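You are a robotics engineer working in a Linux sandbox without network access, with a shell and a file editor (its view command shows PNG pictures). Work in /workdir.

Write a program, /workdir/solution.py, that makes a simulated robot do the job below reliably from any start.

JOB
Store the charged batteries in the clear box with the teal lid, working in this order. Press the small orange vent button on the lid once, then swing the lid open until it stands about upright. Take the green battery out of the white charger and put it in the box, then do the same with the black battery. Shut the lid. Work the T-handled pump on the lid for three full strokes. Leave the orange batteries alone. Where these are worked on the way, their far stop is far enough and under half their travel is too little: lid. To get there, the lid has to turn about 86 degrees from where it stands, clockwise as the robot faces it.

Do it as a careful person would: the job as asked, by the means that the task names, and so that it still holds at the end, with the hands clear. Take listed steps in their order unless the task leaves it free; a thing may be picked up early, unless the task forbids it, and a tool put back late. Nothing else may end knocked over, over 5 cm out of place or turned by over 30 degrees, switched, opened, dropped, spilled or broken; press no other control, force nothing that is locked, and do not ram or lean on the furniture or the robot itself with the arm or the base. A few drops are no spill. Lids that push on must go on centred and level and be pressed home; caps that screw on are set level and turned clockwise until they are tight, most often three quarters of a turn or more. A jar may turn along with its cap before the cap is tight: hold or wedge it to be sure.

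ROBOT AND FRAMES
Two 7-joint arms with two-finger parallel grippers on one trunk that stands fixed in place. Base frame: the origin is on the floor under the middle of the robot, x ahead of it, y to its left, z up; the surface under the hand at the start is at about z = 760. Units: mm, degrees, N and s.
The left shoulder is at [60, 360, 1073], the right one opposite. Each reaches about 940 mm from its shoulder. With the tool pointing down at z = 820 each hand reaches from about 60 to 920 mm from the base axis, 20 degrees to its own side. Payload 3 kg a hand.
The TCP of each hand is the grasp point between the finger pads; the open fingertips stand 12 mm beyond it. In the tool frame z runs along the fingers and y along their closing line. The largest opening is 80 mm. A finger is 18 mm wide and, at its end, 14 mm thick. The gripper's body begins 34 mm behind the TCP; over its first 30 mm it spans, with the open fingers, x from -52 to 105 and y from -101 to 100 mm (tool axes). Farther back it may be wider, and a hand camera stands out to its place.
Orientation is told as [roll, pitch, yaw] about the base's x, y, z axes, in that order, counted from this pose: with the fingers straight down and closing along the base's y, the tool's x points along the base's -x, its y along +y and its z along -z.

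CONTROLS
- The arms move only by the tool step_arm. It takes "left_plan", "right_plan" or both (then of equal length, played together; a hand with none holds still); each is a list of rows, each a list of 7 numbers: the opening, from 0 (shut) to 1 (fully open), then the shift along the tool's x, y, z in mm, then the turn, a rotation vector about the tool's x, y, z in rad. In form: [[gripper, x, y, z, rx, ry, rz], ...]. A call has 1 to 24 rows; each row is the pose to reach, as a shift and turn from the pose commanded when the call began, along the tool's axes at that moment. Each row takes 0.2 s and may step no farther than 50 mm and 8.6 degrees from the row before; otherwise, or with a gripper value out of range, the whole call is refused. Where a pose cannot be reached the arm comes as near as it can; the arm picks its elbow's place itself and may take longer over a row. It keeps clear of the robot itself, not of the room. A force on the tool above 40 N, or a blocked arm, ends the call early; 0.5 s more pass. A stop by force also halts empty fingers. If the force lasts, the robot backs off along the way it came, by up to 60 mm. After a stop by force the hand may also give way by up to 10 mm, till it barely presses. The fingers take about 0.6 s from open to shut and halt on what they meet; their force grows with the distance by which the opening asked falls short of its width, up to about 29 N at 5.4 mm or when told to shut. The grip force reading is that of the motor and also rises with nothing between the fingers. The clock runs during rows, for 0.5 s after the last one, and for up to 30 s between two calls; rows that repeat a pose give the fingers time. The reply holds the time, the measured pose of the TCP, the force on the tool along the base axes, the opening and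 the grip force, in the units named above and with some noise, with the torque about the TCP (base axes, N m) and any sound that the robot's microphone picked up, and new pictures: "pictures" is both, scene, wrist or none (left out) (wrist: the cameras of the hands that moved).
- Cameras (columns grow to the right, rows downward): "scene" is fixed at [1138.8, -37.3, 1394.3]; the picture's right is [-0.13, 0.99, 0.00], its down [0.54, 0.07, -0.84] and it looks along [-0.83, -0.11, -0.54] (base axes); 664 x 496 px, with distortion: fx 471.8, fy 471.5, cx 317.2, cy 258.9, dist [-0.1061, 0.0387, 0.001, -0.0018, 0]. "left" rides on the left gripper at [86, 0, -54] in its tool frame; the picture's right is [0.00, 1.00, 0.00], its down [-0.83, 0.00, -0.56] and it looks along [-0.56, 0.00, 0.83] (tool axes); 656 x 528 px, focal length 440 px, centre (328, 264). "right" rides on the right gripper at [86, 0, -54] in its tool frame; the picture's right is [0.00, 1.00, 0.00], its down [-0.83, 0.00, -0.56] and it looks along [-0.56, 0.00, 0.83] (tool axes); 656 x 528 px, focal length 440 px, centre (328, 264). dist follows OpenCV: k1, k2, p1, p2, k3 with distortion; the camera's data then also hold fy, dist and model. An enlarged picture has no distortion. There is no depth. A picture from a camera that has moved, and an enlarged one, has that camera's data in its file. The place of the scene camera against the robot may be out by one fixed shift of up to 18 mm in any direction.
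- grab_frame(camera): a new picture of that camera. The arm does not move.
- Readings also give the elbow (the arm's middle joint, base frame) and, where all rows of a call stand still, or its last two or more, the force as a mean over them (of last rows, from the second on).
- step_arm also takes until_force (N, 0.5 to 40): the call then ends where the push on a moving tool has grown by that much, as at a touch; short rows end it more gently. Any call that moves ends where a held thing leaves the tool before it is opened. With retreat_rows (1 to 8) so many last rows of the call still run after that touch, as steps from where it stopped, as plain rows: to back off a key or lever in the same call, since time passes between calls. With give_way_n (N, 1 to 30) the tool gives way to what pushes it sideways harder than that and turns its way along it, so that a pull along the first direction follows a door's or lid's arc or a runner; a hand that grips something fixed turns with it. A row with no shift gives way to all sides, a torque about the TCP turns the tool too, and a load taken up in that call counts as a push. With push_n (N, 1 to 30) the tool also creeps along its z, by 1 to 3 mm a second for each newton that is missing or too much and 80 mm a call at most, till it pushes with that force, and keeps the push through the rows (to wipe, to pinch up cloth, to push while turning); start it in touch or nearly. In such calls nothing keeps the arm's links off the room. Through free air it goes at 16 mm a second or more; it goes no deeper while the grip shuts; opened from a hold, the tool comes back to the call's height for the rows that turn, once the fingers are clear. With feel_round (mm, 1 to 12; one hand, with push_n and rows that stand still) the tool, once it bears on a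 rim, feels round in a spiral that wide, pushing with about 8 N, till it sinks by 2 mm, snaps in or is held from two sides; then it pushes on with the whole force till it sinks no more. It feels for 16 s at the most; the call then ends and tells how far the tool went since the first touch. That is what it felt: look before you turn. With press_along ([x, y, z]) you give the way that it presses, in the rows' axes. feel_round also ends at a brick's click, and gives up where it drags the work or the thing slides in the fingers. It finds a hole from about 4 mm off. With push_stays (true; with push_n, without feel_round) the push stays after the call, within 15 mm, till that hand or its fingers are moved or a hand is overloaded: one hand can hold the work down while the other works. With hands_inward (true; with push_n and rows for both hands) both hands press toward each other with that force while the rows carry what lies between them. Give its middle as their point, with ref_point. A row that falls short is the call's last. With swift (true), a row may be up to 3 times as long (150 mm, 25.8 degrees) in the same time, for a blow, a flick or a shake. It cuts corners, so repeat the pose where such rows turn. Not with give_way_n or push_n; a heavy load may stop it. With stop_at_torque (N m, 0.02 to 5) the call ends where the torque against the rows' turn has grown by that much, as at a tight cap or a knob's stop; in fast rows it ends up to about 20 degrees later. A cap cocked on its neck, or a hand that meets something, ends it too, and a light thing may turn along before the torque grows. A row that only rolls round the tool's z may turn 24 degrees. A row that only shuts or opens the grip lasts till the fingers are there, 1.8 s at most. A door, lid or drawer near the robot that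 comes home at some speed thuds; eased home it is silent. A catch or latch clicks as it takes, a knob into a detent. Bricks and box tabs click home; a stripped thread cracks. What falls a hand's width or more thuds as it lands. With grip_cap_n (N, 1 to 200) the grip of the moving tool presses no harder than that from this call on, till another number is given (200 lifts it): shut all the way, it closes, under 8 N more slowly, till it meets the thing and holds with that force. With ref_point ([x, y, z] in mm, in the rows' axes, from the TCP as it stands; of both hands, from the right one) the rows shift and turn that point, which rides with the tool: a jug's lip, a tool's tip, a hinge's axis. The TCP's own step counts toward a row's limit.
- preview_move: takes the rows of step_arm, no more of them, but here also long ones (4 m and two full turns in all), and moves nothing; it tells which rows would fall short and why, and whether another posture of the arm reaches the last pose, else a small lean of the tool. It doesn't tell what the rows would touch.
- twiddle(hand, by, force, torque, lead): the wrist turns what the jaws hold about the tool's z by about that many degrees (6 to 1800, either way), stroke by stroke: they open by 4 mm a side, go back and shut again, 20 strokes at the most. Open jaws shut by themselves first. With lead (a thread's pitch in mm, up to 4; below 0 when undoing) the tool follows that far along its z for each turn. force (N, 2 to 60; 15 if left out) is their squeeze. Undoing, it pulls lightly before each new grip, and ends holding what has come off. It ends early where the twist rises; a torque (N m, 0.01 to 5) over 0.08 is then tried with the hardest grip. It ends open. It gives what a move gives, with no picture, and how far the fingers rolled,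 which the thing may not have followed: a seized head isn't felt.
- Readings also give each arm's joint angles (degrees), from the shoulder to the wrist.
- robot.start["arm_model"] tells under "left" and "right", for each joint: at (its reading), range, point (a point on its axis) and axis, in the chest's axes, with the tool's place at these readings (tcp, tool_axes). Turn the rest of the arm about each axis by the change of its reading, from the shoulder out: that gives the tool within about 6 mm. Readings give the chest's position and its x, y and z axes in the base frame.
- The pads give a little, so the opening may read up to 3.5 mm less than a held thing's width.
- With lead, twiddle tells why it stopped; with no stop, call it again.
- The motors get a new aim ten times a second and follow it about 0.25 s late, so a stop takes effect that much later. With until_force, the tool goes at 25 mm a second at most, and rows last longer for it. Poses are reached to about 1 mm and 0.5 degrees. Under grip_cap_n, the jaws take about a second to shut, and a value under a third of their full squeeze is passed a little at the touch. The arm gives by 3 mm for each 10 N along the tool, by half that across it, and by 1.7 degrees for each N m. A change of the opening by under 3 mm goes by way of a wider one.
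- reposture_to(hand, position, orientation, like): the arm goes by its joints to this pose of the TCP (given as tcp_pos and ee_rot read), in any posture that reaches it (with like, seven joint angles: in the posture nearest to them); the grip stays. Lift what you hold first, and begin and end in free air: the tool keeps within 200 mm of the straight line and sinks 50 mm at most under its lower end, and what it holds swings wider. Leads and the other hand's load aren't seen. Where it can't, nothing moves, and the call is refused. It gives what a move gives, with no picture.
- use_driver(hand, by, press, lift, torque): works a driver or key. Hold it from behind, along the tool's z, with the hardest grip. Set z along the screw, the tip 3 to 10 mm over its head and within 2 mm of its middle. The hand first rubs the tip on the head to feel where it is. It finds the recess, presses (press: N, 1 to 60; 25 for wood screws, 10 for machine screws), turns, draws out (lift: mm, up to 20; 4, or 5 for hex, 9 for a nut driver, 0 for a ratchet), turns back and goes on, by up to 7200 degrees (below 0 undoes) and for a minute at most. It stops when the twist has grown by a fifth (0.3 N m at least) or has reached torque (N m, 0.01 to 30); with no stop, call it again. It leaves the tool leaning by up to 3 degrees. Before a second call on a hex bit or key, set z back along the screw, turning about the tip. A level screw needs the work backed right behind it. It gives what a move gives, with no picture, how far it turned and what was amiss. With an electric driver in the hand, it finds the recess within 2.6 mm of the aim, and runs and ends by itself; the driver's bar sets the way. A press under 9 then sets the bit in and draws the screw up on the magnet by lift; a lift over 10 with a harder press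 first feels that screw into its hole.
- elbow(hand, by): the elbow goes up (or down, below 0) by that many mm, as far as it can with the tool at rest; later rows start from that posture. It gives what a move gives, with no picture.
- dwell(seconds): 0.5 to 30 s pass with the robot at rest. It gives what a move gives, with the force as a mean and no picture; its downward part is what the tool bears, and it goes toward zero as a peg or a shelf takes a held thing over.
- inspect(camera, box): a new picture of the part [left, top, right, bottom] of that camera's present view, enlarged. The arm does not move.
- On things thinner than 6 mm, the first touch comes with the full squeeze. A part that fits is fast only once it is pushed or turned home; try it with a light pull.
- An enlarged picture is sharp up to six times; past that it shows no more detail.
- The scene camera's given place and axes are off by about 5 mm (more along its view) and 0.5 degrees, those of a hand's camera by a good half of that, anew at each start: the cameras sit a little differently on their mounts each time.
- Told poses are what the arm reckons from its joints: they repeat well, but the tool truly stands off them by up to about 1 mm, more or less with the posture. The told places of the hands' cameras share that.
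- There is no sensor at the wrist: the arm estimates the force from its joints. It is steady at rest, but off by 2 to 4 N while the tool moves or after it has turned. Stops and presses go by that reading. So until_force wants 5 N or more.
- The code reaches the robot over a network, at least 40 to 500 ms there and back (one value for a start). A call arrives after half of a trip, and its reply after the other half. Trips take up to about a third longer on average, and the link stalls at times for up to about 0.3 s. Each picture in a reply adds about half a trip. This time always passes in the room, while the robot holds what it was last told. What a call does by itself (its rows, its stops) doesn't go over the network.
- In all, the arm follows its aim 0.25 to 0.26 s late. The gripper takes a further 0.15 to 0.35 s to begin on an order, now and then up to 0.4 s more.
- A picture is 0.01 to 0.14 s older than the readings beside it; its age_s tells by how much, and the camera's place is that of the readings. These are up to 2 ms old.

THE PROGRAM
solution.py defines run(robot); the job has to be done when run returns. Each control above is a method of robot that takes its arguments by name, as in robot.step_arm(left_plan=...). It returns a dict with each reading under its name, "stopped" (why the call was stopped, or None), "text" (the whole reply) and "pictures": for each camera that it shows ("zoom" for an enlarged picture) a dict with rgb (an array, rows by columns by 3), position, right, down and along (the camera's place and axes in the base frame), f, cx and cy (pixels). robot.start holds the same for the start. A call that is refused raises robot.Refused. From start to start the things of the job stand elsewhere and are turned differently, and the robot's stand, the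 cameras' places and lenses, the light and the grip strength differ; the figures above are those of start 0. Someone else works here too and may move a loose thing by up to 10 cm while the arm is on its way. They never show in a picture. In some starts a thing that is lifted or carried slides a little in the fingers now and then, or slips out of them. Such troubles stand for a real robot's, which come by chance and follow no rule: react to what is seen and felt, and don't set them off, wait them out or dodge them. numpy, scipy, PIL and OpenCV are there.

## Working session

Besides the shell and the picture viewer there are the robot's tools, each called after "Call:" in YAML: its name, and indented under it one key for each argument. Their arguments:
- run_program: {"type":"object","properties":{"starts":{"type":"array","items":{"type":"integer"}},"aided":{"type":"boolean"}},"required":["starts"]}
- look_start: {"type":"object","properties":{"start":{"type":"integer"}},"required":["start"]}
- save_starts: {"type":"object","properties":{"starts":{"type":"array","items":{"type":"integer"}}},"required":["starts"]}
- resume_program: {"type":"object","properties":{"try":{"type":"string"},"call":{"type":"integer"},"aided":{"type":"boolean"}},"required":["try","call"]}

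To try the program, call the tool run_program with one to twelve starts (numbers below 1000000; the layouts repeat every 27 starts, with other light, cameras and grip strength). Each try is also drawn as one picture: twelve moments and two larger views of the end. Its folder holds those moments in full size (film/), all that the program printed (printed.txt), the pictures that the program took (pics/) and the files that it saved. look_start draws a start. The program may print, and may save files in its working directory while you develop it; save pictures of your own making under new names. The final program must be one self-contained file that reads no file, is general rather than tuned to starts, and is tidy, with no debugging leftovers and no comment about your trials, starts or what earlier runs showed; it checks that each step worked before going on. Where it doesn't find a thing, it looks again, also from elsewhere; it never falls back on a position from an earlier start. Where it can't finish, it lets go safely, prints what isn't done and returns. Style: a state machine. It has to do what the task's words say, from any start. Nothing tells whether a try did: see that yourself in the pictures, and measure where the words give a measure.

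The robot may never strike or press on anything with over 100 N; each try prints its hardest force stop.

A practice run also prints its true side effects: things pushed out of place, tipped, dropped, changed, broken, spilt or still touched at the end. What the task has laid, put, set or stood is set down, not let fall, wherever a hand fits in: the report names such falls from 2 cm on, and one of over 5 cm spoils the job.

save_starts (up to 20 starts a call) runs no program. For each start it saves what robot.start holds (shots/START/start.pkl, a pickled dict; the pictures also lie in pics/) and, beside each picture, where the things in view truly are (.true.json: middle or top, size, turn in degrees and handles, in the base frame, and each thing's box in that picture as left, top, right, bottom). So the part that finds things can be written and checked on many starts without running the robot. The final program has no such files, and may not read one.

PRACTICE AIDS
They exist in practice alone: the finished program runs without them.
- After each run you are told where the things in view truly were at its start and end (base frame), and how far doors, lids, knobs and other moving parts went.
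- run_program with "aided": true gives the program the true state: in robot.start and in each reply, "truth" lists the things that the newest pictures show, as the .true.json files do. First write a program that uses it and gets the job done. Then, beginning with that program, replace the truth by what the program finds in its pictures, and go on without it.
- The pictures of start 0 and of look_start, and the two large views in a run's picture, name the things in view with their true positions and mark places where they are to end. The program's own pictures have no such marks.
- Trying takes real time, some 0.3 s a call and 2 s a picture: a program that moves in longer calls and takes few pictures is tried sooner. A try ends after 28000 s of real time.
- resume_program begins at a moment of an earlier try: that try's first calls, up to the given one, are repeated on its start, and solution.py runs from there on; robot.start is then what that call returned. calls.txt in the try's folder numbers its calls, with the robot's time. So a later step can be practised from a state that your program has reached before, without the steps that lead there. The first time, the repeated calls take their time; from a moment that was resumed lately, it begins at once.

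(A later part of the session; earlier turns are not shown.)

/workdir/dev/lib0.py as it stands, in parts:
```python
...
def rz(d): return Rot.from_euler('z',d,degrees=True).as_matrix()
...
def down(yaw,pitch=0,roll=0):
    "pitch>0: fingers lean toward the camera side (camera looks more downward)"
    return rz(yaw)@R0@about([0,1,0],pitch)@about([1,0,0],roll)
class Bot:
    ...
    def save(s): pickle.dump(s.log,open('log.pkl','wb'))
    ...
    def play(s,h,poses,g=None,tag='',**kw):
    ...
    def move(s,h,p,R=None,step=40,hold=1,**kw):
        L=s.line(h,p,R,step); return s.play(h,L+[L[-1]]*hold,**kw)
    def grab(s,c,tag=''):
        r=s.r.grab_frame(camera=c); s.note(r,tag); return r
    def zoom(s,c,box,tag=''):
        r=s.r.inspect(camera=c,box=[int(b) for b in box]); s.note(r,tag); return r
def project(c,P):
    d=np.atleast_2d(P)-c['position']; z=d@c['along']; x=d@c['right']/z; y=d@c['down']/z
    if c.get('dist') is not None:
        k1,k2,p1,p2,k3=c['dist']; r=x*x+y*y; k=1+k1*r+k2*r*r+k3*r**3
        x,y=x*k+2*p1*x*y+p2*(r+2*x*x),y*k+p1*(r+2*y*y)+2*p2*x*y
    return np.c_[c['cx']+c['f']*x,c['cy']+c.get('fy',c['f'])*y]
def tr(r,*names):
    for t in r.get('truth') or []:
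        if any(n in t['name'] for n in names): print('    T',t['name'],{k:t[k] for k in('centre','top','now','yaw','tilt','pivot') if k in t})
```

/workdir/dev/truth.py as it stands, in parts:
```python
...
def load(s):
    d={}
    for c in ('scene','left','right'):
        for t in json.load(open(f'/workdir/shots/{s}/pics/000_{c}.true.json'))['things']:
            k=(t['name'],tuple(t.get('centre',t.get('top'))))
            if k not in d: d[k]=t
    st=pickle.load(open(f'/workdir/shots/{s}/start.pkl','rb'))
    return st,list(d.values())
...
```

View /tmp/a.jpg

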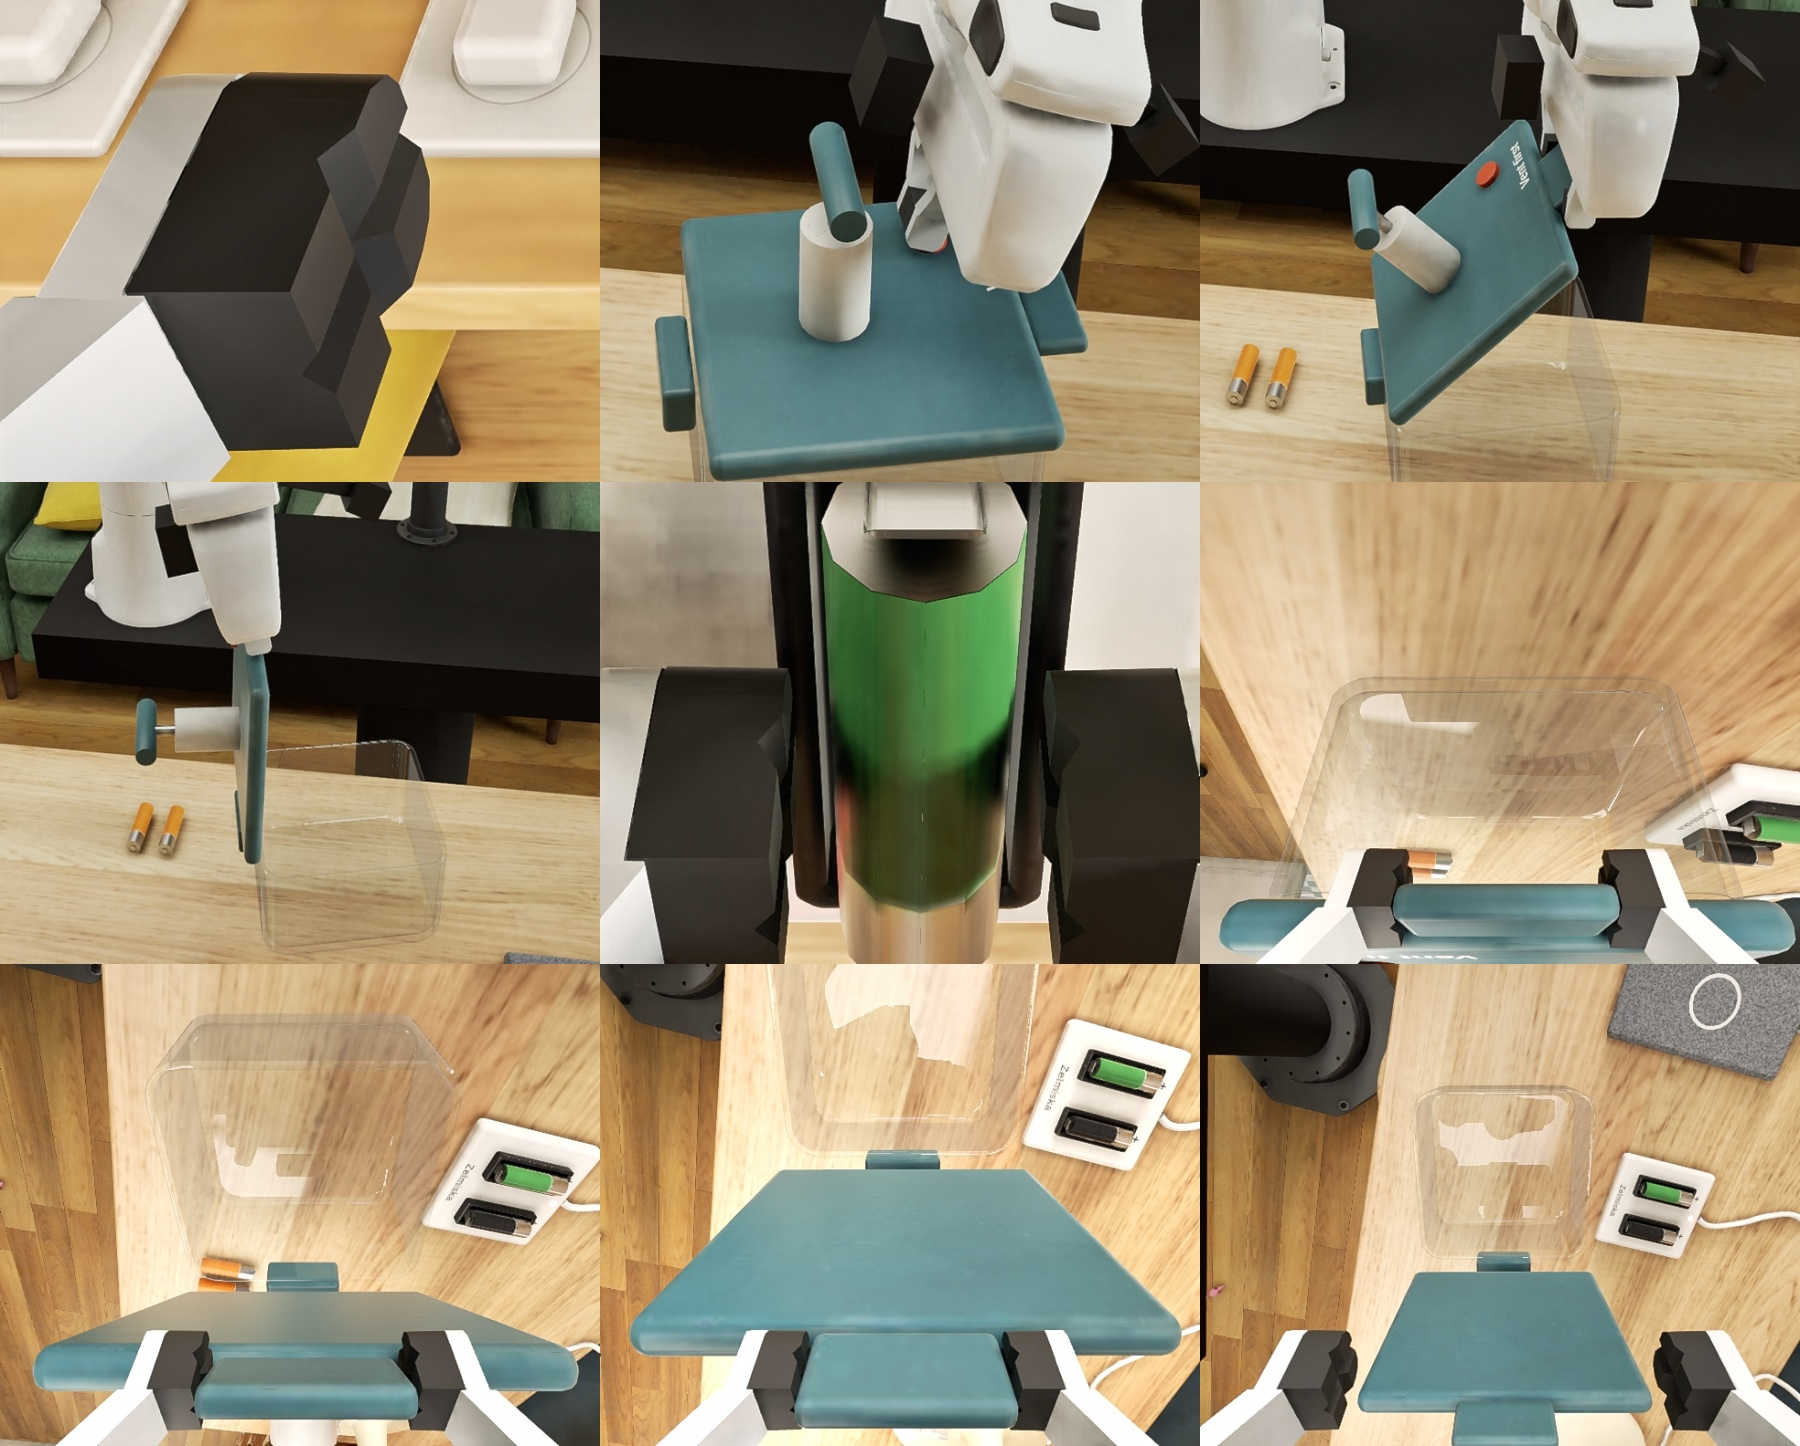

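```bash
cd /workdir; tail -4 runs/003_start0/calls.txt
cat dev/lib0.py > solution.py; cat >> solution.py <<'E'
def tb(r):
    for t in r.get('truth') or []:
        if t['name'] in('rechargeable battery','battery charger') and t['centre'][1]>-200: print('    T',t['name'][:9],t['centre'],t['yaw'],t['tilt'])
def run(robot):
    b=Bot(robot); h='left'
    piv=np.array([543,-150,854.]); d=104.3; u=rz(d)[:,0]; v=rz(d)[:,1]
    P=lambda a,c,z: np.r_[(piv+a*u+c*v)[:2],z]
    sc=b.grab('scene')['pictures']['scene']
    def szoom(p,r,tag):
        x,y=project(sc,p)[0]; rr=b.zoom('scene',[max(0,x-r*1.33),max(0,y-r),min(664,x+r*1.33),min(496,y+r)],tag); tr(rr,'lid','box','pump'); tb(rr); return rr
    b.play(h,[b.cmd[h]]*3,g=0,grip_cap_n=200,tag='grip')
    b.zoom(h,[228,340,428,500],'grip')
    for dz in(3,3,4,15):
        r=b.move(h,b.cmd[h][0]+[0,0,dz],step=1 if dz<5 else 3,hold=3,pictures='wrist',tag='lift'); tb(r)
    b.zoom(h,[178,288,478,528],'lifted')
    b.move(h,[690,-50,920],step=20)
    b.move(h,P(100,0,920),down(d-180),step=20)
    r=b.move(h,P(90,0,840),step=20,pictures='wrist',hold=3); tb(r)
    r=b.move(h,P(90,0,820),step=10,hold=3)
    r=b.move(h,P(90,0,800),step=2,until_force=10,hold=0,tag='rim')
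    b.play(h,[b.cmd[h]]*3,tag='still')
    szoom(P(90,0,830),70,'rim')
    b.move(h,b.cmd[h][0]+[0,0,1.5])
    r=b.play(h,[b.cmd[h]]*4,g=.3,tag='drop',pictures='wrist'); tb(r)
    r=b.move(h,P(100,0,1070),down(d-180,10),g=.85,pictures='wrist'); tb(r)
    def arc(a):
        r=174; a_=np.radians(a)
        return P(r*np.cos(a_)+np.sin(a_),0,854+r*np.sin(a_)-np.cos(a_)),down(d-180,-30+40*a/90)
    b.move(h,arc(90)[0]+[0,0,40]); b.move(h,*arc(90),step=10)
    b.play(h,[b.cmd[h]]*2,g=0,grip_cap_n=10,tag='grip')
    for a0,a1 in((90,45),(45,10),(10,3),(3,0)):
        r=b.play(h,[arc(a) for a in np.linspace(a0,a1,11)[1:]]+[arc(a1)]*2,tag='arc%d'%a1,pictures='wrist'); tr(r,'lid')
    r=b.play(h,[b.cmd[h]]*3,g=.85,tag='release',pictures='wrist'); tr(r,'lid')
    b.move(h,P(180,0,900)); 
    r=b.move(h,P(100,0,1000),down(d-180),pictures='wrist');  tr(r,'lid','pump'); tb(r)
    p=np.array(b.truth['pump handle']['centre'])
    b.move(h,p+[0,0,50],down(d-90),g=.5)
    b.move(h,p,step=10)
    b.play(h,[b.cmd[h]]*3,g=0,grip_cap_n=200,tag='grip')
    for dz in(5,15,30,39):
        r=b.move(h,p+[0,0,dz],step=3,hold=2,pictures='scene',tag='pump'); tr(r,'lid','pump')
    r=b.move(h,p+[0,0,0],step=3,hold=2,pictures='scene',tag='pump'); tr(r,'lid','pump')
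    b.play(h,[b.cmd[h]]*3,g=.5)
    b.move(h,p+[0,0,100])
    b.save()
E
```

```text
24 45.7 s step_arm
25 48.8 s step_arm
26 50.2 s step_arm
27 50.4 s inspect
```

Call:
resume_program:
  try: "003_start0"
  call: 26
  aided: true

```text
start 0: the program ran to its end; ended at 129 s after 38 calls; force stops 9, the hardest at 59 N; side effects: vacuum box tipped; vacuum box was pushed out of place; vacuum box is still touched; vacuum box lid is still touched; vacuum box was dropped, not set down; picture: runs/004_start0/film.png
truly, at the start (base frame, mm): vent key middle [466.0, -35.0, 862.0], slid to -0.0 (shut 0.0, open 2.0); lid middle [519.0, -62.0, 857.0], turned to -0.0 degrees (shut 0.0, open 90.0); rechargeable battery middle [690.0, -58.0, 786.0], turned -90.0 degrees; vacuum box top [520.0, -65.0, 764.0], turned -166.0 degrees; rechargeable battery middle [690.0, -102.0, 786.0], turned -90.0 degrees; pump handle middle [522.0, -75.0, 932.0], slid to -0.0 (shut 0.0, open 40.0); desk fan vanes middle [675.0, -441.0, 1025.0], turned to 0.0 degrees (shut 0.0, open 180.0); desk fan middle [715.0, -451.0, 959.0], turned -105.0 degrees; desk fan speed dial middle [647.0, -433.0, 807.0], turned to 0.0 degrees (shut 0.0, open 120.0)
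truly, at the end (base frame, mm): lid middle [166.0, -55.0, 195.0], turned to 16.0 degrees (shut 0.0, open 90.0); rechargeable battery middle [521.0, -63.0, 767.0], turned -166.0 degrees; rechargeable battery middle [690.0, -102.0, 785.0], turned -90.0 degrees; rechargeable battery middle [490.0, -230.0, 767.0], turned -90.0 degrees; rechargeable battery middle [490.0, -260.0, 767.0], turned -90.0 degrees; desk fan vanes middle [675.0, -441.0, 1025.0], turned to 0.0 degrees (shut 0.0, open 180.0); spring contact middle [665.0, -58.0, 783.0], slid to -0.0 (shut 0.0, open 2.0); spring contact middle [663.0, -102.0, 783.0], slid to 1.5 (shut 0.0, open 2.0); battery charger middle [690.0, -80.0, 772.0], turned -90.0 degrees; charging pad middle [670.0, 120.0, 766.0], turned -90.0 degrees; desk fan middle [715.0, -451.0, 959.0], turned -105.0 degrees; desk fan speed dial middle [647.0, -433.0, 807.0], turned to 0.0 degrees (shut 0.0, open 120.0)
truly, parts that move: vent key slides from 0 (shut) to 2 (open) mm: -0 at the start, -0 to 1.6 on the way, -0 at the end; lid turns from 0 (shut) to 90 (open) degrees: -0 at the start, -0 to 90 on the way, 16 at the end; pump handle slides from 0 (shut) to 40 (open) mm: -0 at the start, -0 to -0 on the way, -0 at the end; desk fan vanes turns from 0 (shut) to 180 (open) degrees: 0 at the start, 0 to 0 on the way, 0 at the end; desk fan speed dial turns from 0 (shut) to 120 (open) degrees: 0 at the start, 0 to 0 on the way, 0 at the end; spring contact slides from 0 (shut) to 2 (open) mm: 1.5 at the start, -0 to 1.6 on the way, 1.5 at the end
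ured one']
    T lid {'centre': [166.0, -55.0, 195.0], 'now': 15.9, 'pivot': [242.0, -72.0, 232.0]}
    T pump handle {'centre': [142.0, -62.0, 267.0], 'now': -0.0}
pump left t 123.5 cmd [356.8 -59.3 709.2] p [389.7, -59.0, 772.5] r [2.6, -2.4, -45.7] F [-0.8, -1.0, 4.7] T [-0.12, -0.03, 0.09] w 0.0 0.0 STOP stopped in row 7 (left hand): the force on the tool passed its limit at 48 N (the readings are from after the stop); the commanded pose is now the measured one ['stops so far: 6, the hardest at 59 N', 'stopped in row 7 (left hand): the force on the tool passed its limit at 48 N (the readings are from after the stop); the commanded pose is now the measured one']
    T lid {'centre': [166.0, -55.0, 195.0], 'now': 15.9, 'pivot': [242.0, -72.0, 232.0]}
    T pump handle {'centre': [142.0, -62.0, 267.0], 'now': -0.0}
pump left t 125.6 cmd [358.1 -59.4 708. ] p [388.9, -59.0, 772.8] r [3.0, -2.9, -45.6] F [-1.0, -1.6, 4.0] T [0.05, -0.05, 0.04] w 0.0 0.2 STOP stopped in row 7 (left hand): the force on the tool passed its limit at 50 N (the readings are from after the stop); the commanded pose is now the measured one ['stops so far: 7, the hardest at 59 N', 'stopped in row 7 (left hand): the force on the tool passed its limit at 50 N (the readings are from after the stop); the commanded pose is now the measured one']
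    T lid {'centre': [166.0, -55.0, 195.0], 'now': 16.0, 'pivot': [242.0, -72.0, 232.0]}
    T pump handle {'centre': [142.0, -62.0, 267.0], 'now': -0.0}
 left t 127.2 cmd [388.9 -59.  772.8] p [388.8, -58.8, 771.8] r [3.0, -2.9, -45.5] F [0.9, -1.9, -1.2] T [0.0, -0.1, 0.11] w 40.2 0.2 STOP stopped in row 1 (left hand): the force on the tool passed its limit at 40 N (the readings are from after the stop); the commanded pose is now the measured one ['stops so far: 8, the hardest at 59 N', 'stopped in row 1 (left hand): the force on the tool passed its limit at 40 N (the readings are from after the stop); the commanded pose is now the measured one']
 left t 128.2 cmd [142. -62. 367.] p [383.8, -59.7, 771.8] r [3.8, -2.8, -46.3] F [-17.2, -8.3, -16.4] T [-0.38, 1.24, -0.42] w 16.0 24.0 STOP stopped in row 2 (left hand): the force on the tool passed its limit at 43 N (the readings are from after the stop); the commanded pose is now the measured one ['stops so far: 9, the hardest at 59 N', 'stopped in row 2 (left hand): the force on the tool passed its limit at 43 N (the readings are from after the stop); the commanded pose is now the measured one']
```

```bash
cd /workdir/runs; ls; cd $(ls | tail -1); sed 's/ r \[[^]]*\]//; s/ T \[[^]]*\]//; s/ left t//' printed.txt | cut -c1-190
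```

```text
002_start0
003_start0
004_start0
grip 52.1 cmd [689.9 -58.1 795. ] p [689.9, -58.0, 795.2] F [0.3, -1.5, 0.7] w 12.1 29.7  []
lift 54.4 cmd [689.9 -58.1 798. ] p [690.3, -58.3, 797.1] F [-0.4, -0.4, -2.4] w 12.1 29.5  []
    T rechargea [691.0, -59.0, 787.0] -90.0 0
    T rechargea [691.0, -102.0, 786.0] -90.0 0
    T battery c [691.0, -80.0, 772.0] -90.0 0
lift 56.4 cmd [689.9 -58.1 801. ] p [690.0, -58.4, 800.2] F [-0.6, -0.1, -2.0] w 12.1 29.0  []
    T rechargea [691.0, -59.0, 791.0] -90.0 0
    T rechargea [691.0, -102.0, 785.0] -90.0 0
    T battery c [691.0, -80.0, 772.0] -90.0 0
lift 58.7 cmd [689.9 -58.1 805. ] p [690.3, -58.4, 804.4] F [0.0, -0.6, -1.2] w 12.1 28.9  []
    T rechargea [691.0, -59.0, 795.0] -90.0 0
    T rechargea [690.0, -102.0, 785.0] -90.0 0
    T battery c [690.0, -80.0, 772.0] -90.0 0
lift 61.1 cmd [689.9 -58.1 820. ] p [689.9, -58.3, 819.9] F [-1.0, -0.7, -2.0] w 12.1 27.9  []
    T rechargea [691.0, -58.0, 810.0] -90.0 0
    T rechargea [690.0, -102.0, 785.0] -90.0 0
    T battery c [690.0, -80.0, 772.0] -90.0 0
 63.7 cmd [690. -50. 920.] p [689.6, -49.8, 919.5] F [0.3, -0.2, -0.6] w 12.1 29.0  []
 66.8 cmd [518.3 -53.1 920. ] p [518.1, -53.2, 918.8] F [2.0, 3.0, 0.3] w 12.1 29.0  []
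 69.2 cmd [520.8 -62.8 840. ] p [521.0, -63.1, 838.8] F [2.2, 4.4, 0.6] w 12.1 28.5  ['heard: thud, thud, thud, thud']
    T rechargea [521.0, -64.0, 829.0] -166.0 0
    T rechargea [690.0, -102.0, 785.0] -90.0 0
    T battery c [690.0, -80.0, 772.0] -90.0 0
 71.0 cmd [520.8 -62.8 820. ] p [520.9, -62.6, 818.5] F [1.8, 4.6, 0.9] w 12.1 29.0  []
rim 73.7 cmd [520.8 -62.8 800. ] p [521.0, -62.5, 799.0] F [1.1, -0.3, -1.0] w 12.1 28.3  []
still 75.0 cmd [520.8 -62.8 800. ] p [521.0, -62.4, 799.0] F [1.2, -0.5, -1.5] w 12.1 28.8  []
    T lid {'centre': [204.0, -53.0, 205.0], 'now': 0.0, 'pivot': [261.0, -103.0, 247.0]}
    T pump handle {'centre': [166.0, -61.0, 270.0], 'now': -0.0}
    T rechargea [521.0, -63.0, 789.0] -165.0 0
    T rechargea [690.0, -102.0, 785.0] -90.0 0
    T battery c [690.0, -80.0, 772.0] -90.0 0
 76.5 cmd [520.8 -62.8 801.5] p [520.6, -62.4, 800.1] F [0.9, -0.9, -1.7] w 12.1 29.1  []
drop 78.5 cmd [520.8 -62.8 801.5] p [520.7, -62.4, 800.1] F [1.0, -1.1, -1.4] w 24.2 0.0  []
    T rechargea [521.0, -63.0, 767.0] -166.0 0
    T rechargea [690.0, -102.0, 785.0] -90.0 0
    T battery c [690.0, -80.0, 772.0] -90.0 0
 80.9 cmd [ 518.3  -53.1 1070. ] p [516.7, -53.0, 1069.3] F [1.3, -2.2, -0.8] w 67.9 0.1  []
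    T rechargea [521.0, -63.0, 767.0] -166.0 0
    T rechargea [690.0, -102.0, 785.0] -90.0 0
    T battery c [690.0, -80.0, 772.0] -90.0 0
 82.7 cmd [ 542.8 -149.  1068. ] p [541.7, -148.8, 1066.9] F [0.4, -1.5, -1.2] w 67.9 0.1  []
 84.4 cmd [ 542.8 -149.  1028. ] p [541.5, -148.6, 1026.5] F [-0.1, -0.1, 0.9] w 67.9 0.2  []
grip 89.7 cmd [ 542.8 -149.  1028. ] p [541.5, -148.7, 1026.6] F [0.2, -0.1, 0.6] w 0.0 8.6  []
arc45 92.9 cmd [512.4 -30.1 976.3] p [511.8, -29.5, 974.9] F [2.0, -0.8, -0.9] w 0.0 9.0  []
    T lid {'centre': [166.0, -55.0, 195.0], 'now': 15.9, 'pivot': [242.0, -73.0, 232.0]}
arc10 96.1 cmd [500.6  16.2 883.2] p [500.7, 16.5, 882.1] F [0.7, 0.1, -1.3] w 0.0 8.9  []
    T lid {'centre': [166.0, -55.0, 195.0], 'now': 15.9, 'pivot': [242.0, -73.0, 232.0]}
arc3 99.4 cmd [500.1  18.4 862.1] p [499.7, 19.0, 860.9] F [0.8, -0.3, -0.2] w 0.0 8.3  []
    T lid {'centre': [166.0, -55.0, 195.0], 'now': 15.9, 'pivot': [242.0, -73.0, 232.0]}
arc0 102.6 cmd [500.   18.6 853. ] p [499.8, 18.5, 851.9] F [0.6, 0.0, -0.3] w 0.0 8.9  []
    T lid {'centre': [166.0, -55.0, 195.0], 'now': 15.9, 'pivot': [242.0, -73.0, 232.0]}
release 104.7 cmd [500.   18.6 853. ] p [499.8, 18.5, 851.9] F [1.0, 0.2, -0.4] w 67.9 0.0  []
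    T lid {'centre': [166.0, -55.0, 195.0], 'now': 15.9, 'pivot': [242.0, -73.0, 232.0]}
 106.1 cmd [498.5  24.4 900. ] p [497.4, 24.9, 898.1] F [0.8, -0.7, -0.5] w 67.9 0.1  []
 108.0 cmd [ 518.3  -53.1 1000. ] p [517.5, -52.8, 998.6] F [0.2, -1.5, -0.8] w 67.9 0.1  []
    T lid {'centre': [166.0, -55.0, 195.0], 'now': 15.9, 'pivot': [242.0, -72.0, 232.0]}
    T pump handle {'centre': [142.0, -62.0, 267.0], 'now': -0.0}
    T rechargea [521.0, -63.0, 767.0] -166.0 0
    T rechargea [690.0, -102.0, 785.0] -90.0 0
    T battery c [690.0, -80.0, 772.0] -90.0 0
 111.7 cmd [142. -62. 317.] p [393.4, -56.7, 772.2] F [-0.2, -2.6, -1.1] w 48.0 0.5 STOP stopped in row 8 (left hand): the force on the tool passed its limit at 42 N (the readings are from a
 113.0 cmd [287.5 -58.9 559.5] p [395.2, -57.1, 772.9] F [0.0, -0.4, 4.9] w 43.3 0.0 STOP stopped in row 4 (left hand): the force on the tool passed its limit at 59 N (the readings are from 
grip 115.0 cmd [395.2 -57.1 772.9] p [392.5, -58.6, 772.5] F [-4.8, -4.6, 5.2] w 0.0 22.7  ['stops so far: 2, the hardest at 59 N']
pump 117.1 cmd [362.9 -57.7 709. ] p [392.1, -58.8, 772.7] F [0.4, -3.2, 0.6] w 9.8 0.0 STOP stopped in row 7 (left hand): the force on the tool passed its limit at 47 N (the readings are fr
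    T lid {'centre': [166.0, -55.0, 195.0], 'now': 15.9, 'pivot': [242.0, -72.0, 232.0]}
    T pump handle {'centre': [142.0, -62.0, 267.0], 'now': -0.0}
pump 119.2 cmd [359.5 -59.2 708.7] p [391.0, -58.8, 772.8] F [0.4, -2.7, -1.5] w 0.0 0.0 STOP stopped in row 8 (left hand): the force on the tool passed its limit at 50 N (the readings are f
    T lid {'centre': [166.0, -55.0, 195.0], 'now': 15.9, 'pivot': [242.0, -72.0, 232.0]}
    T pump handle {'centre': [142.0, -62.0, 267.0], 'now': -0.0}
pump 121.3 cmd [357.8 -59.2 709.4] p [390.5, -58.9, 772.5] F [-0.7, -1.0, 4.1] w 0.0 0.1 STOP stopped in row 7 (left hand): the force on the tool passed its limit at 47 N (the readings are f
    T lid {'centre': [166.0, -55.0, 195.0], 'now': 15.9, 'pivot': [242.0, -72.0, 232.0]}
    T pump handle {'centre': [142.0, -62.0, 267.0], 'now': -0.0}
pump 123.5 cmd [356.8 -59.3 709.2] p [389.7, -59.0, 772.5] F [-0.8, -1.0, 4.7] w 0.0 0.0 STOP stopped in row 7 (left hand): the force on the tool passed its limit at 48 N (the readings are f
    T lid {'centre': [166.0, -55.0, 195.0], 'now': 15.9, 'pivot': [242.0, -72.0, 232.0]}
    T pump handle {'centre': [142.0, -62.0, 267.0], 'now': -0.0}
pump 125.6 cmd [358.1 -59.4 708. ] p [388.9, -59.0, 772.8] F [-1.0, -1.6, 4.0] w 0.0 0.2 STOP stopped in row 7 (left hand): the force on the tool passed its limit at 50 N (the readings are f
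    T lid {'centre': [166.0, -55.0, 195.0], 'now': 16.0, 'pivot': [242.0, -72.0, 232.0]}
    T pump handle {'centre': [142.0, -62.0, 267.0], 'now': -0.0}
 127.2 cmd [388.9 -59.  772.8] p [388.8, -58.8, 771.8] F [0.9, -1.9, -1.2] w 40.2 0.2 STOP stopped in row 1 (left hand): the force on the tool passed its limit at 40 N (the readings are from
 128.2 cmd [142. -62. 367.] p [383.8, -59.7, 771.8] F [-17.2, -8.3, -16.4] w 16.0 24.0 STOP stopped in row 2 (left hand): the force on the tool passed its limit at 43 N (the readings are fro
```

```bash
cd /workdir; python3 - <<'E'
s=open('solution.py').read()
s=s.replace("""    b.zoom(h,[228,340,428,500],'grip')
    for dz in(3,3,4,15):
        r=b.move(h,b.cmd[h][0]+[0,0,dz],step=1 if dz<5 else 3,hold=3,pictures='wrist',tag='lift'); tb(r)
    b.zoom(h,[178,288,478,528],'lifted')
    b.move(h,[690,-50,920],step=20)
    b.move(h,P(100,0,920),down(d-180),step=20)
""","""    b.move(h,b.cmd[h][0]+[0,0,15],step=1.5)
    b.move(h,[700,-40,1060],step=30)
    r=b.move(h,P(100,0,1060),down(d-180),step=20,pictures='wrist'); tr(r,'lid')
    piv[:]=b.truth['lid']['pivot']
""")
s=s.replace("    b.move(h,p+[0,0,50],down(d-90),g=.5)","    assert p[2]>900\n    b.move(h,p+[0,0,50],down(d-90),g=.5)")
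open('solution.py','w').write(s)
E
cat > dev/pr.sh <<'E'
cd /workdir/runs; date; d=${1:-$(ls | tail -1)}; echo $d; sed 's/ r \[[^]]*\]//; s/ T \[[^]]*\]//; s/ left t//' $d/printed.txt | cut -c1-170
E
```

```text
(no output)
```

Call:
resume_program:
  try: "003_start0"
  call: 26
  aided: true

```text
start 0: the program ran to its end; ended at 126 s after 34 calls; force stops 0; side effects: none; picture: runs/005_start0/film.png
truly, at the start (base frame, mm): vent key middle [466.0, -35.0, 862.0], slid to -0.0 (shut 0.0, open 2.0); lid middle [519.0, -62.0, 857.0], turned to -0.0 degrees (shut 0.0, open 90.0); rechargeable battery middle [690.0, -58.0, 786.0], turned -90.0 degrees; vacuum box top [520.0, -65.0, 764.0], turned -166.0 degrees; rechargeable battery middle [690.0, -102.0, 786.0], turned -90.0 degrees; pump handle middle [522.0, -75.0, 932.0], slid to -0.0 (shut 0.0, open 40.0); desk fan vanes middle [675.0, -441.0, 1025.0], turned to 0.0 degrees (shut 0.0, open 180.0); desk fan middle [715.0, -451.0, 959.0], turned -105.0 degrees; desk fan speed dial middle [647.0, -433.0, 807.0], turned to 0.0 degrees (shut 0.0, open 120.0)
truly, at the end (base frame, mm): vent key middle [468.0, -42.0, 862.0], slid to -0.0 (shut 0.0, open 2.0); lid middle [521.0, -68.0, 857.0], turned to -0.0 degrees (shut 0.0, open 90.0); rechargeable battery middle [517.0, -56.0, 771.0], turned -166.0 degrees; vacuum box top [522.0, -71.0, 764.0], turned -166.0 degrees; rechargeable battery middle [690.0, -102.0, 786.0], turned -90.0 degrees; pump handle middle [524.0, -81.0, 932.0], slid to -0.0 (shut 0.0, open 40.0); vacuum box middle [523.0, -79.0, 804.0], turned -166.0 degrees; desk fan vanes middle [675.0, -441.0, 1025.0], turned to 0.0 degrees (shut 0.0, open 180.0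); spring contact middle [663.0, -102.0, 783.0], slid to 1.5 (shut 0.0, open 2.0); spring contact middle [665.0, -58.0, 783.0], slid to -0.0 (shut 0.0, open 2.0); rechargeable battery middle [490.0, -230.0, 767.0], turned -90.0 degrees; battery charger middle [690.0, -80.0, 772.0], turned -90.0 degrees; rechargeable battery middle [490.0, -260.0, 767.0], turned -90.0 degrees; charging pad middle [670.0, 120.0, 766.0], turned -90.0 degrees; desk fan middle [715.0, -451.0, 959.0], turned -105.0 degrees; battery charger cord middle [872.0, -75.0, 797.0]
truly, parts that move: vent key slides from 0 (shut) to 2 (open) mm: -0 at the start, -0 to -0 on the way, -0 at the end; lid turns from 0 (shut) to 90 (open) degrees: -0 at the start, -0 to 90 on the way, -0 at the end; pump handle slides from 0 (shut) to 40 (open) mm: -0 at the start, -0 to 38.7 on the way, -0 at the end; desk fan vanes turns from 0 (shut) to 180 (open) degrees: 0 at the start, 0 to 0 on the way, 0 at the end; desk fan speed dial turns from 0 (shut) to 120 (open) degrees: 0 at the start, 0 to 0 on the way, 0 at the end; spring contact slides from 0 (shut) to 2 (open) mm: 1.5 at the start, -0 to 1.6 on the way, -0 at the end
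.14, -0.03] w 67.9 0.0  []
    T lid {'centre': [521.0, -69.0, 857.0], 'now': -0.0, 'pivot': [542.0, -152.0, 854.0]}
    T pump handle {'centre': [524.0, -81.0, 932.0], 'now': -0.0}
    T rechargea [517.0, -56.0, 771.0] -166.0 0
    T rechargea [690.0, -102.0, 786.0] -90.0 0
    T battery c [690.0, -80.0, 772.0] -90.0 0
 left t 107.1 cmd [524. -81. 982.] p [523.5, -81.1, 981.4] r [0.2, 0.0, 14.4] F [-2.4, -5.3, -0.3] T [0.33, -0.62, -0.14] w 40.2 0.0  []
 left t 109.0 cmd [524. -81. 932.] p [523.2, -80.9, 931.7] r [0.2, 0.0, 14.4] F [-1.2, -5.7, -1.8] T [0.41, -0.51, 0.02] w 40.2 0.0  []
grip left t 110.7 cmd [524. -81. 932.] p [523.3, -81.1, 931.8] r [0.2, 0.0, 14.4] F [-1.4, -6.4, -1.9] T [0.51, -0.66, 0.05] w 14.8 29.2  []
pump left t 112.3 cmd [524. -81. 937.] p [523.5, -81.1, 936.1] r [0.2, 0.0, 14.4] F [-2.7, -5.8, -3.9] T [0.4, -0.83, -0.02] w 14.8 29.1  []
    T lid {'centre': [521.0, -68.0, 857.0], 'now': 0.0, 'pivot': [542.0, -152.0, 854.0]}
    T pump handle {'centre': [524.0, -81.0, 936.0], 'now': 4.4}
pump left t 114.3 cmd [524. -81. 947.] p [523.4, -81.2, 946.0] r [0.2, 0.0, 14.4] F [-1.5, -5.9, -4.6] T [0.53, -0.54, 0.1] w 14.8 29.5  []
    T lid {'centre': [521.0, -68.0, 857.0], 'now': 0.0, 'pivot': [542.0, -152.0, 854.0]}
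    T pump handle {'centre': [524.0, -81.0, 946.0], 'now': 14.3}
pump left t 116.6 cmd [524. -81. 962.] p [523.5, -81.2, 961.6] r [0.3, 0.0, 14.4] F [-0.9, -5.9, -4.4] T [0.44, -0.55, 0.17] w 14.8 29.4  []
    T lid {'centre': [521.0, -68.0, 857.0], 'now': 0.1, 'pivot': [542.0, -152.0, 854.0]}
    T pump handle {'centre': [524.0, -81.0, 962.0], 'now': 29.7}
pump left t 118.4 cmd [524. -81. 971.] p [523.4, -81.3, 970.6] r [0.3, 0.0, 14.4] F [-1.4, -5.7, -5.2] T [0.53, -0.29, 0.1] w 14.8 28.4  ['heard: thud']
    T lid {'centre': [521.0, -68.0, 857.0], 'now': 0.1, 'pivot': [542.0, -152.0, 854.0]}
    T pump handle {'centre': [524.0, -81.0, 971.0], 'now': 38.7}
pump left t 122.3 cmd [524. -81. 932.] p [523.4, -81.2, 931.6] r [0.2, 0.0, 14.4] F [-2.0, -5.8, -1.6] T [0.55, -0.71, 0.02] w 14.8 28.8  []
    T lid {'centre': [521.0, -68.0, 857.0], 'now': -0.0, 'pivot': [542.0, -152.0, 854.0]}
    T pump handle {'centre': [524.0, -81.0, 932.0], 'now': -0.0}
 left t 124.1 cmd [524. -81. 932.] p [523.4, -81.2, 931.6] r [0.2, 0.0, 14.4] F [-1.7, -5.2, -1.7] T [0.44, -0.52, -0.05] w 39.8 0.0  []
 left t 125.6 cmd [ 524.  -81. 1032.] p [523.3, -81.0, 1031.9] r [0.2, 0.0, 14.4] F [-1.7, -5.6, -2.6] T [0.31, -0.41, -0.03] w 39.8 0.0  []
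```

```bash
bash /workdir/dev/pr.sh | grep -v "690.0, -102\|battery c" | head -48
```

```text
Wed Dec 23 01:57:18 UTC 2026
005_start0
grip 52.3 cmd [689.9 -58.1 795. ] p [689.9, -58.0, 795.2] F [-0.8, -0.2, 2.2] w 12.1 29.7  []
 55.2 cmd [689.9 -58.1 810. ] p [690.1, -58.4, 809.6] F [0.6, -0.1, -0.9] w 12.1 28.8  []
 57.9 cmd [ 700.  -40. 1060.] p [698.3, -39.8, 1060.1] F [-0.4, -0.6, -1.2] w 12.1 28.9  []
 61.0 cmd [ 518.3  -53.1 1060. ] p [516.9, -52.4, 1058.5] F [2.4, 3.2, -0.1] w 0.0 21.8  ['heard: thud']
    T lid {'centre': [543.0, -153.0, 940.0], 'now': 90.0, 'pivot': [542.0, -150.0, 854.0]}
 62.1 cmd [519.8 -62.8 840. ] p [516.8, -52.9, 1058.9] F [2.7, 3.1, 0.1] w 0.0 22.6 STOP stopped in row 2 (left hand): the held thing left the tool; the commanded pose is
    T rechargea [517.0, -55.0, 771.0] -166.0 0
 67.8 cmd [519.8 -62.8 820. ] p [520.0, -62.5, 819.4] F [1.2, 4.2, 0.8] w 0.0 22.7  []
 69.1 cmd [519.8 -62.8 820. ] p [519.9, -62.4, 819.5] F [1.4, 4.3, 0.8] w 0.0 22.7  []
rim 71.6 cmd [519.8 -62.8 800. ] p [520.1, -63.0, 810.8] F [1.3, -0.3, 0.3] w 0.0 22.7 STOP stopped in row 9 (left hand): the force on the tool changed by as much as was 
still 72.9 cmd [520.1 -63.  810.8] p [519.9, -62.0, 810.5] F [1.3, -0.1, -0.3] w 0.0 23.0  []
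    T lid {'centre': [543.0, -153.0, 940.0], 'now': 90.0, 'pivot': [543.0, -150.0, 854.0]}
    T vacuum box {'top': [522.0, -70.0, 764.0], 'yaw': -166.0}
    T pump handle {'centre': [562.0, -226.0, 927.0], 'now': -0.0}
    T vacuum box {'centre': [524.0, -77.0, 804.0], 'yaw': -166.0, 'tilt': 0}
    T rechargea [517.0, -55.0, 771.0] -166.0 0
 74.4 cmd [520.1 -63.  812.3] p [519.8, -62.0, 811.6] F [1.3, -0.2, -1.4] w 0.0 23.0  []
drop 76.3 cmd [520.1 -63.  812.3] p [519.9, -62.1, 811.6] F [1.1, -0.7, -0.9] w 24.2 0.1  []
    T rechargea [517.0, -55.0, 771.0] -166.0 0
 78.7 cmd [ 517.3  -53.1 1070. ] p [516.3, -53.5, 1070.5] F [1.3, -0.5, -1.0] w 67.9 0.1  []
    T rechargea [517.0, -55.0, 771.0] -166.0 0
 80.4 cmd [ 541.8 -149.  1068. ] p [541.0, -150.3, 1066.8] F [1.2, -1.0, 0.2] w 67.9 0.1  []
 82.1 cmd [ 541.8 -149.  1028. ] p [540.8, -149.5, 1028.6] F [-0.6, -0.9, 2.3] w 67.9 0.3  []
grip 84.8 cmd [ 541.8 -149.  1028. ] p [541.5, -149.6, 1028.5] F [-0.2, -0.7, 3.2] w 49.9 8.6  []
arc45 88.0 cmd [511.4 -30.1 976.3] p [510.9, -28.8, 976.2] F [1.7, 2.4, 3.1] w 49.9 8.7  []
    T lid {'centre': [527.0, -93.0, 916.0], 'now': 43.9, 'pivot': [542.0, -151.0, 854.0]}
arc10 91.2 cmd [499.6  16.2 883.2] p [498.9, 15.9, 883.4] F [2.1, -0.7, -1.1] w 49.9 8.5  []
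    T lid {'centre': [521.0, -70.0, 871.0], 'now': 9.5, 'pivot': [542.0, -152.0, 854.0]}
arc3 94.5 cmd [499.1  18.4 862.1] p [498.7, 18.4, 862.6] F [1.0, 1.2, 0.2] w 49.9 8.6  []
    T lid {'centre': [521.0, -69.0, 861.0], 'now': 2.7, 'pivot': [542.0, -152.0, 854.0]}
arc0 97.7 cmd [499.   18.6 853. ] p [498.5, 18.6, 854.2] F [1.0, -0.6, 1.2] w 49.9 8.5  []
    T lid {'centre': [521.0, -69.0, 857.0], 'now': -0.0, 'pivot': [542.0, -152.0, 854.0]}
release 99.6 cmd [499.   18.6 853. ] p [498.8, 18.7, 853.3] F [1.7, -0.3, -0.8] w 67.9 0.0  []
    T lid {'centre': [521.0, -69.0, 857.0], 'now': -0.0, 'pivot': [542.0, -152.0, 854.0]}
 101.0 cmd [497.5  24.4 900. ] p [496.1, 24.3, 899.7] F [1.5, -0.9, -0.2] w 67.9 0.1  []
 102.9 cmd [ 517.3  -53.1 1000. ] p [516.9, -53.1, 1000.4] F [1.5, -0.4, -0.3] w 67.9 0.0  []
    T lid {'centre': [521.0, -69.0, 857.0], 'now': -0.0, 'pivot': [542.0, -152.0, 854.0]}
    T pump handle {'centre': [524.0, -81.0, 932.0], 'now': -0.0}
    T rechargea [517.0, -56.0, 771.0] -166.0 0
 107.1 cmd [524. -81. 982.] p [523.5, -81.1, 981.4] F [-2.4, -5.3, -0.3] w 40.2 0.0  []
 109.0 cmd [524. -81. 932.] p [523.2, -80.9, 931.7] F [-1.2, -5.7, -1.8] w 40.2 0.0  []
grip 110.7 cmd [524. -81. 932.] p [523.3, -81.1, 931.8] F [-1.4, -6.4, -1.9] w 14.8 29.2  []
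pump 112.3 cmd [524. -81. 937.] p [523.5, -81.1, 936.1] F [-2.7, -5.8, -3.9] w 14.8 29.1  []
    T lid {'centre': [521.0, -68.0, 857.0], 'now': 0.0, 'pivot': [542.0, -152.0, 854.0]}
    T pump handle {'centre': [524.0, -81.0, 936.0], 'now': 4.4}
pump 114.3 cmd [524. -81. 947.] p [523.4, -81.2, 946.0] F [-1.5, -5.9, -4.6] w 14.8 29.5  []
```

```bash
cd /workdir; cat > dev/kin.py <<'E'
import sys; sys.path.insert(0,'/workdir/dev')
from lib0 import *
class Kin:
    def __init__(s,start,h):
        m=start['arm_model'][h]; o=np.array(start['chest position']); A=np.array(start['chest axes'])
        s.at=np.radians(m['at']); s.lo,s.hi=np.radians(m['range']).T
        s.pt=np.array(m['point'])@A+o; s.ax=np.array(m['axis'])@A; s.ax/=np.linalg.norm(s.ax,axis=1)[:,None]
        s.tcp=np.array(m['tcp'])@A+o; s.R=(np.array(m['tool_axes'])@A).T; s.side=1 if h=='left' else -1
        s.K=[np.cross(np.eye(3),a) for a in s.ax]
    def fk(s,q):
        R=np.eye(3); t=np.zeros(3); P=np.empty((7,3)); A=np.empty((7,3))
        for i,d in enumerate(q-s.at):
            P[i]=R@s.pt[i]+t; A[i]=R@s.ax[i]; K=s.K[i]
            R=R@(np.eye(3)+np.sin(d)*K+(1-np.cos(d))*K@K); t=P[i]-R@s.pt[i]
        return R@s.tcp+t,R@s.R,P,A
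    def ik(s,q,p,Rt,W=np.ones(7)):
        q=q.copy()
        for it in range(30):
            c,R,P,A=s.fk(q); e=np.r_[(p-c)/1000,Rot.from_matrix(Rt@R.T).as_rotvec()*.3]
            if np.linalg.norm(e)<1e-4: break
            J=np.vstack([np.cross(A,c-P).T/1000,A.T*.3])*W
            q=np.clip(q+W*(J.T@np.linalg.solve(J@J.T+1e-4*np.eye(6),e)),s.lo,s.hi)
        return q
if __name__=='__main__':
  for run in('002_start0','003_start0'):
    L=pickle.load(open(f'/workdir/runs/{run}/log.pkl','rb')); st=L[0][1]; k=Kin(st,'left'); prev=st
    for tag,r in L[1:]:
        if 'left_tcp_pos' not in r: continue
        q=np.radians(r['left_joint angles']); p,R,P,A=k.fk(q)
        q0=np.radians(prev['left_joint angles']); p0,Q,_,_=k.fk(q0); rv=Rot.from_matrix(Q.T@R).as_rotvec()
        for t in np.linspace(0,1,15): q0=k.ik(q0,p0+(p-p0)*t,Q@Rot.from_rotvec(rv*t).as_matrix())
        print(tag,(p-r['left_tcp_pos']).round(1),np.round(r['left_joint angles']),np.degrees(q0-q).round(1)); prev=r
E
python3 dev/kin.py
```

```text
top [0.1 0.3 0.7] [29. 28. 11. 74. 11. 98. 40.] [ 0.2 -0.  -0.3 -0.   0.1  0.  -0.1]
chg_far [-0.1 -0.6  0.2] [32. 41.  7. 64.  1. 83. 37.] [ 0.  -0.  -0.1  0.   0.  -0.  -0. ]
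chg_near [ 0.2 -0.5  0.5] [ 25.  53.  15.  68. -14.  61. -39.] [-0.5  0.1  0.8 -0.  -0.8  0.1  0.3]
top2 [ 0.2  0.4 -0.7] [ 29.  22.  18.  94. -14.  79. -25.] [ 0.8 -0.1 -1.   0.   0.3 -0.1 -0.2]
overtab [-0.4 -0.2 -0.2] [ 21.  15.  17. 127.  -7.  38. -33.] [-0.9  0.1  0.9 -0.  -0.4  0.   0.3]
front [-0.2  0.6 -0.2] [ -4.  17.  37. 144.  28.   9. -73.] [-0.4  0.1  0.3  0.  -0.4 -0.1  0.3]
overvent [-0.7  0.2 -0.9] [ 26.  16.  18. 124.  -7.  42. -26.] [ 0.9 -0.1 -0.9  0.   0.4 -0.  -0.3]
 [-0.6 -0.1 -0.3] [ 20.  20.  19. 135.  31.  12. -69.] [-0.1  0.   0.1  0.  -0.1 -0.   0.1]
grip [-0.1  0.8 -0.6] [ 20.  20.  19. 135.  31.  12. -69.] [-0.  0.  0.  0. -0. -0.  0.]
arc12 [-0.   0.6 -0.8] [ 25.  14.  12. 134.  21.  20. -58.] [ 0.4 -0.  -0.4 -0.   0.2  0.  -0.2]
arc30 [ 0.   0.2 -0.1] [ 30.  11.   8. 128.   8.  33. -44.] [ 0.4 -0.  -0.4  0.   0.1  0.  -0.1]
arc45 [-0.1  0.4 -0.6] [ 32.  12.   8. 119.   2.  45. -37.] [ 0.2 -0.  -0.2  0.   0.  -0.  -0. ]
arc65 [ 0.1 -0.4 -0.2] [ 36.  18.   8. 103.  -4.  60. -30.] [ 0.2 -0.  -0.3  0.   0.1 -0.  -0.1]
arc88 [ 0.4  0.6 -0.8] [ 42.  34.   8.  75.  -9.  80. -25.] [ 0.2 -0.  -0.3  0.   0.1 -0.  -0.1]
release [ 0.1 -0.1 -0.5] [ 42.  34.   8.  76.  -9.  80. -25.] [ 0. -0. -0.  0.  0. -0. -0.]
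 [0.5 1.  0. ] [ 38.  19.   7.  88. -10.  87. -29.] [ 0.5 -0.  -0.5  0.   0.2 -0.  -0.1]
 [-0.1 -0.3 -0.1] [36. 55. -4. 70.  4. 55. 31.] [ 0.2  0.  -0.3  0.   0.3  0.  -0.1]
touch [ 0.  -0.6  0.3] [36. 59. -4. 68.  4. 53. 32.] [ 0.1  0.  -0.2  0.   0.2  0.  -0.1]
```

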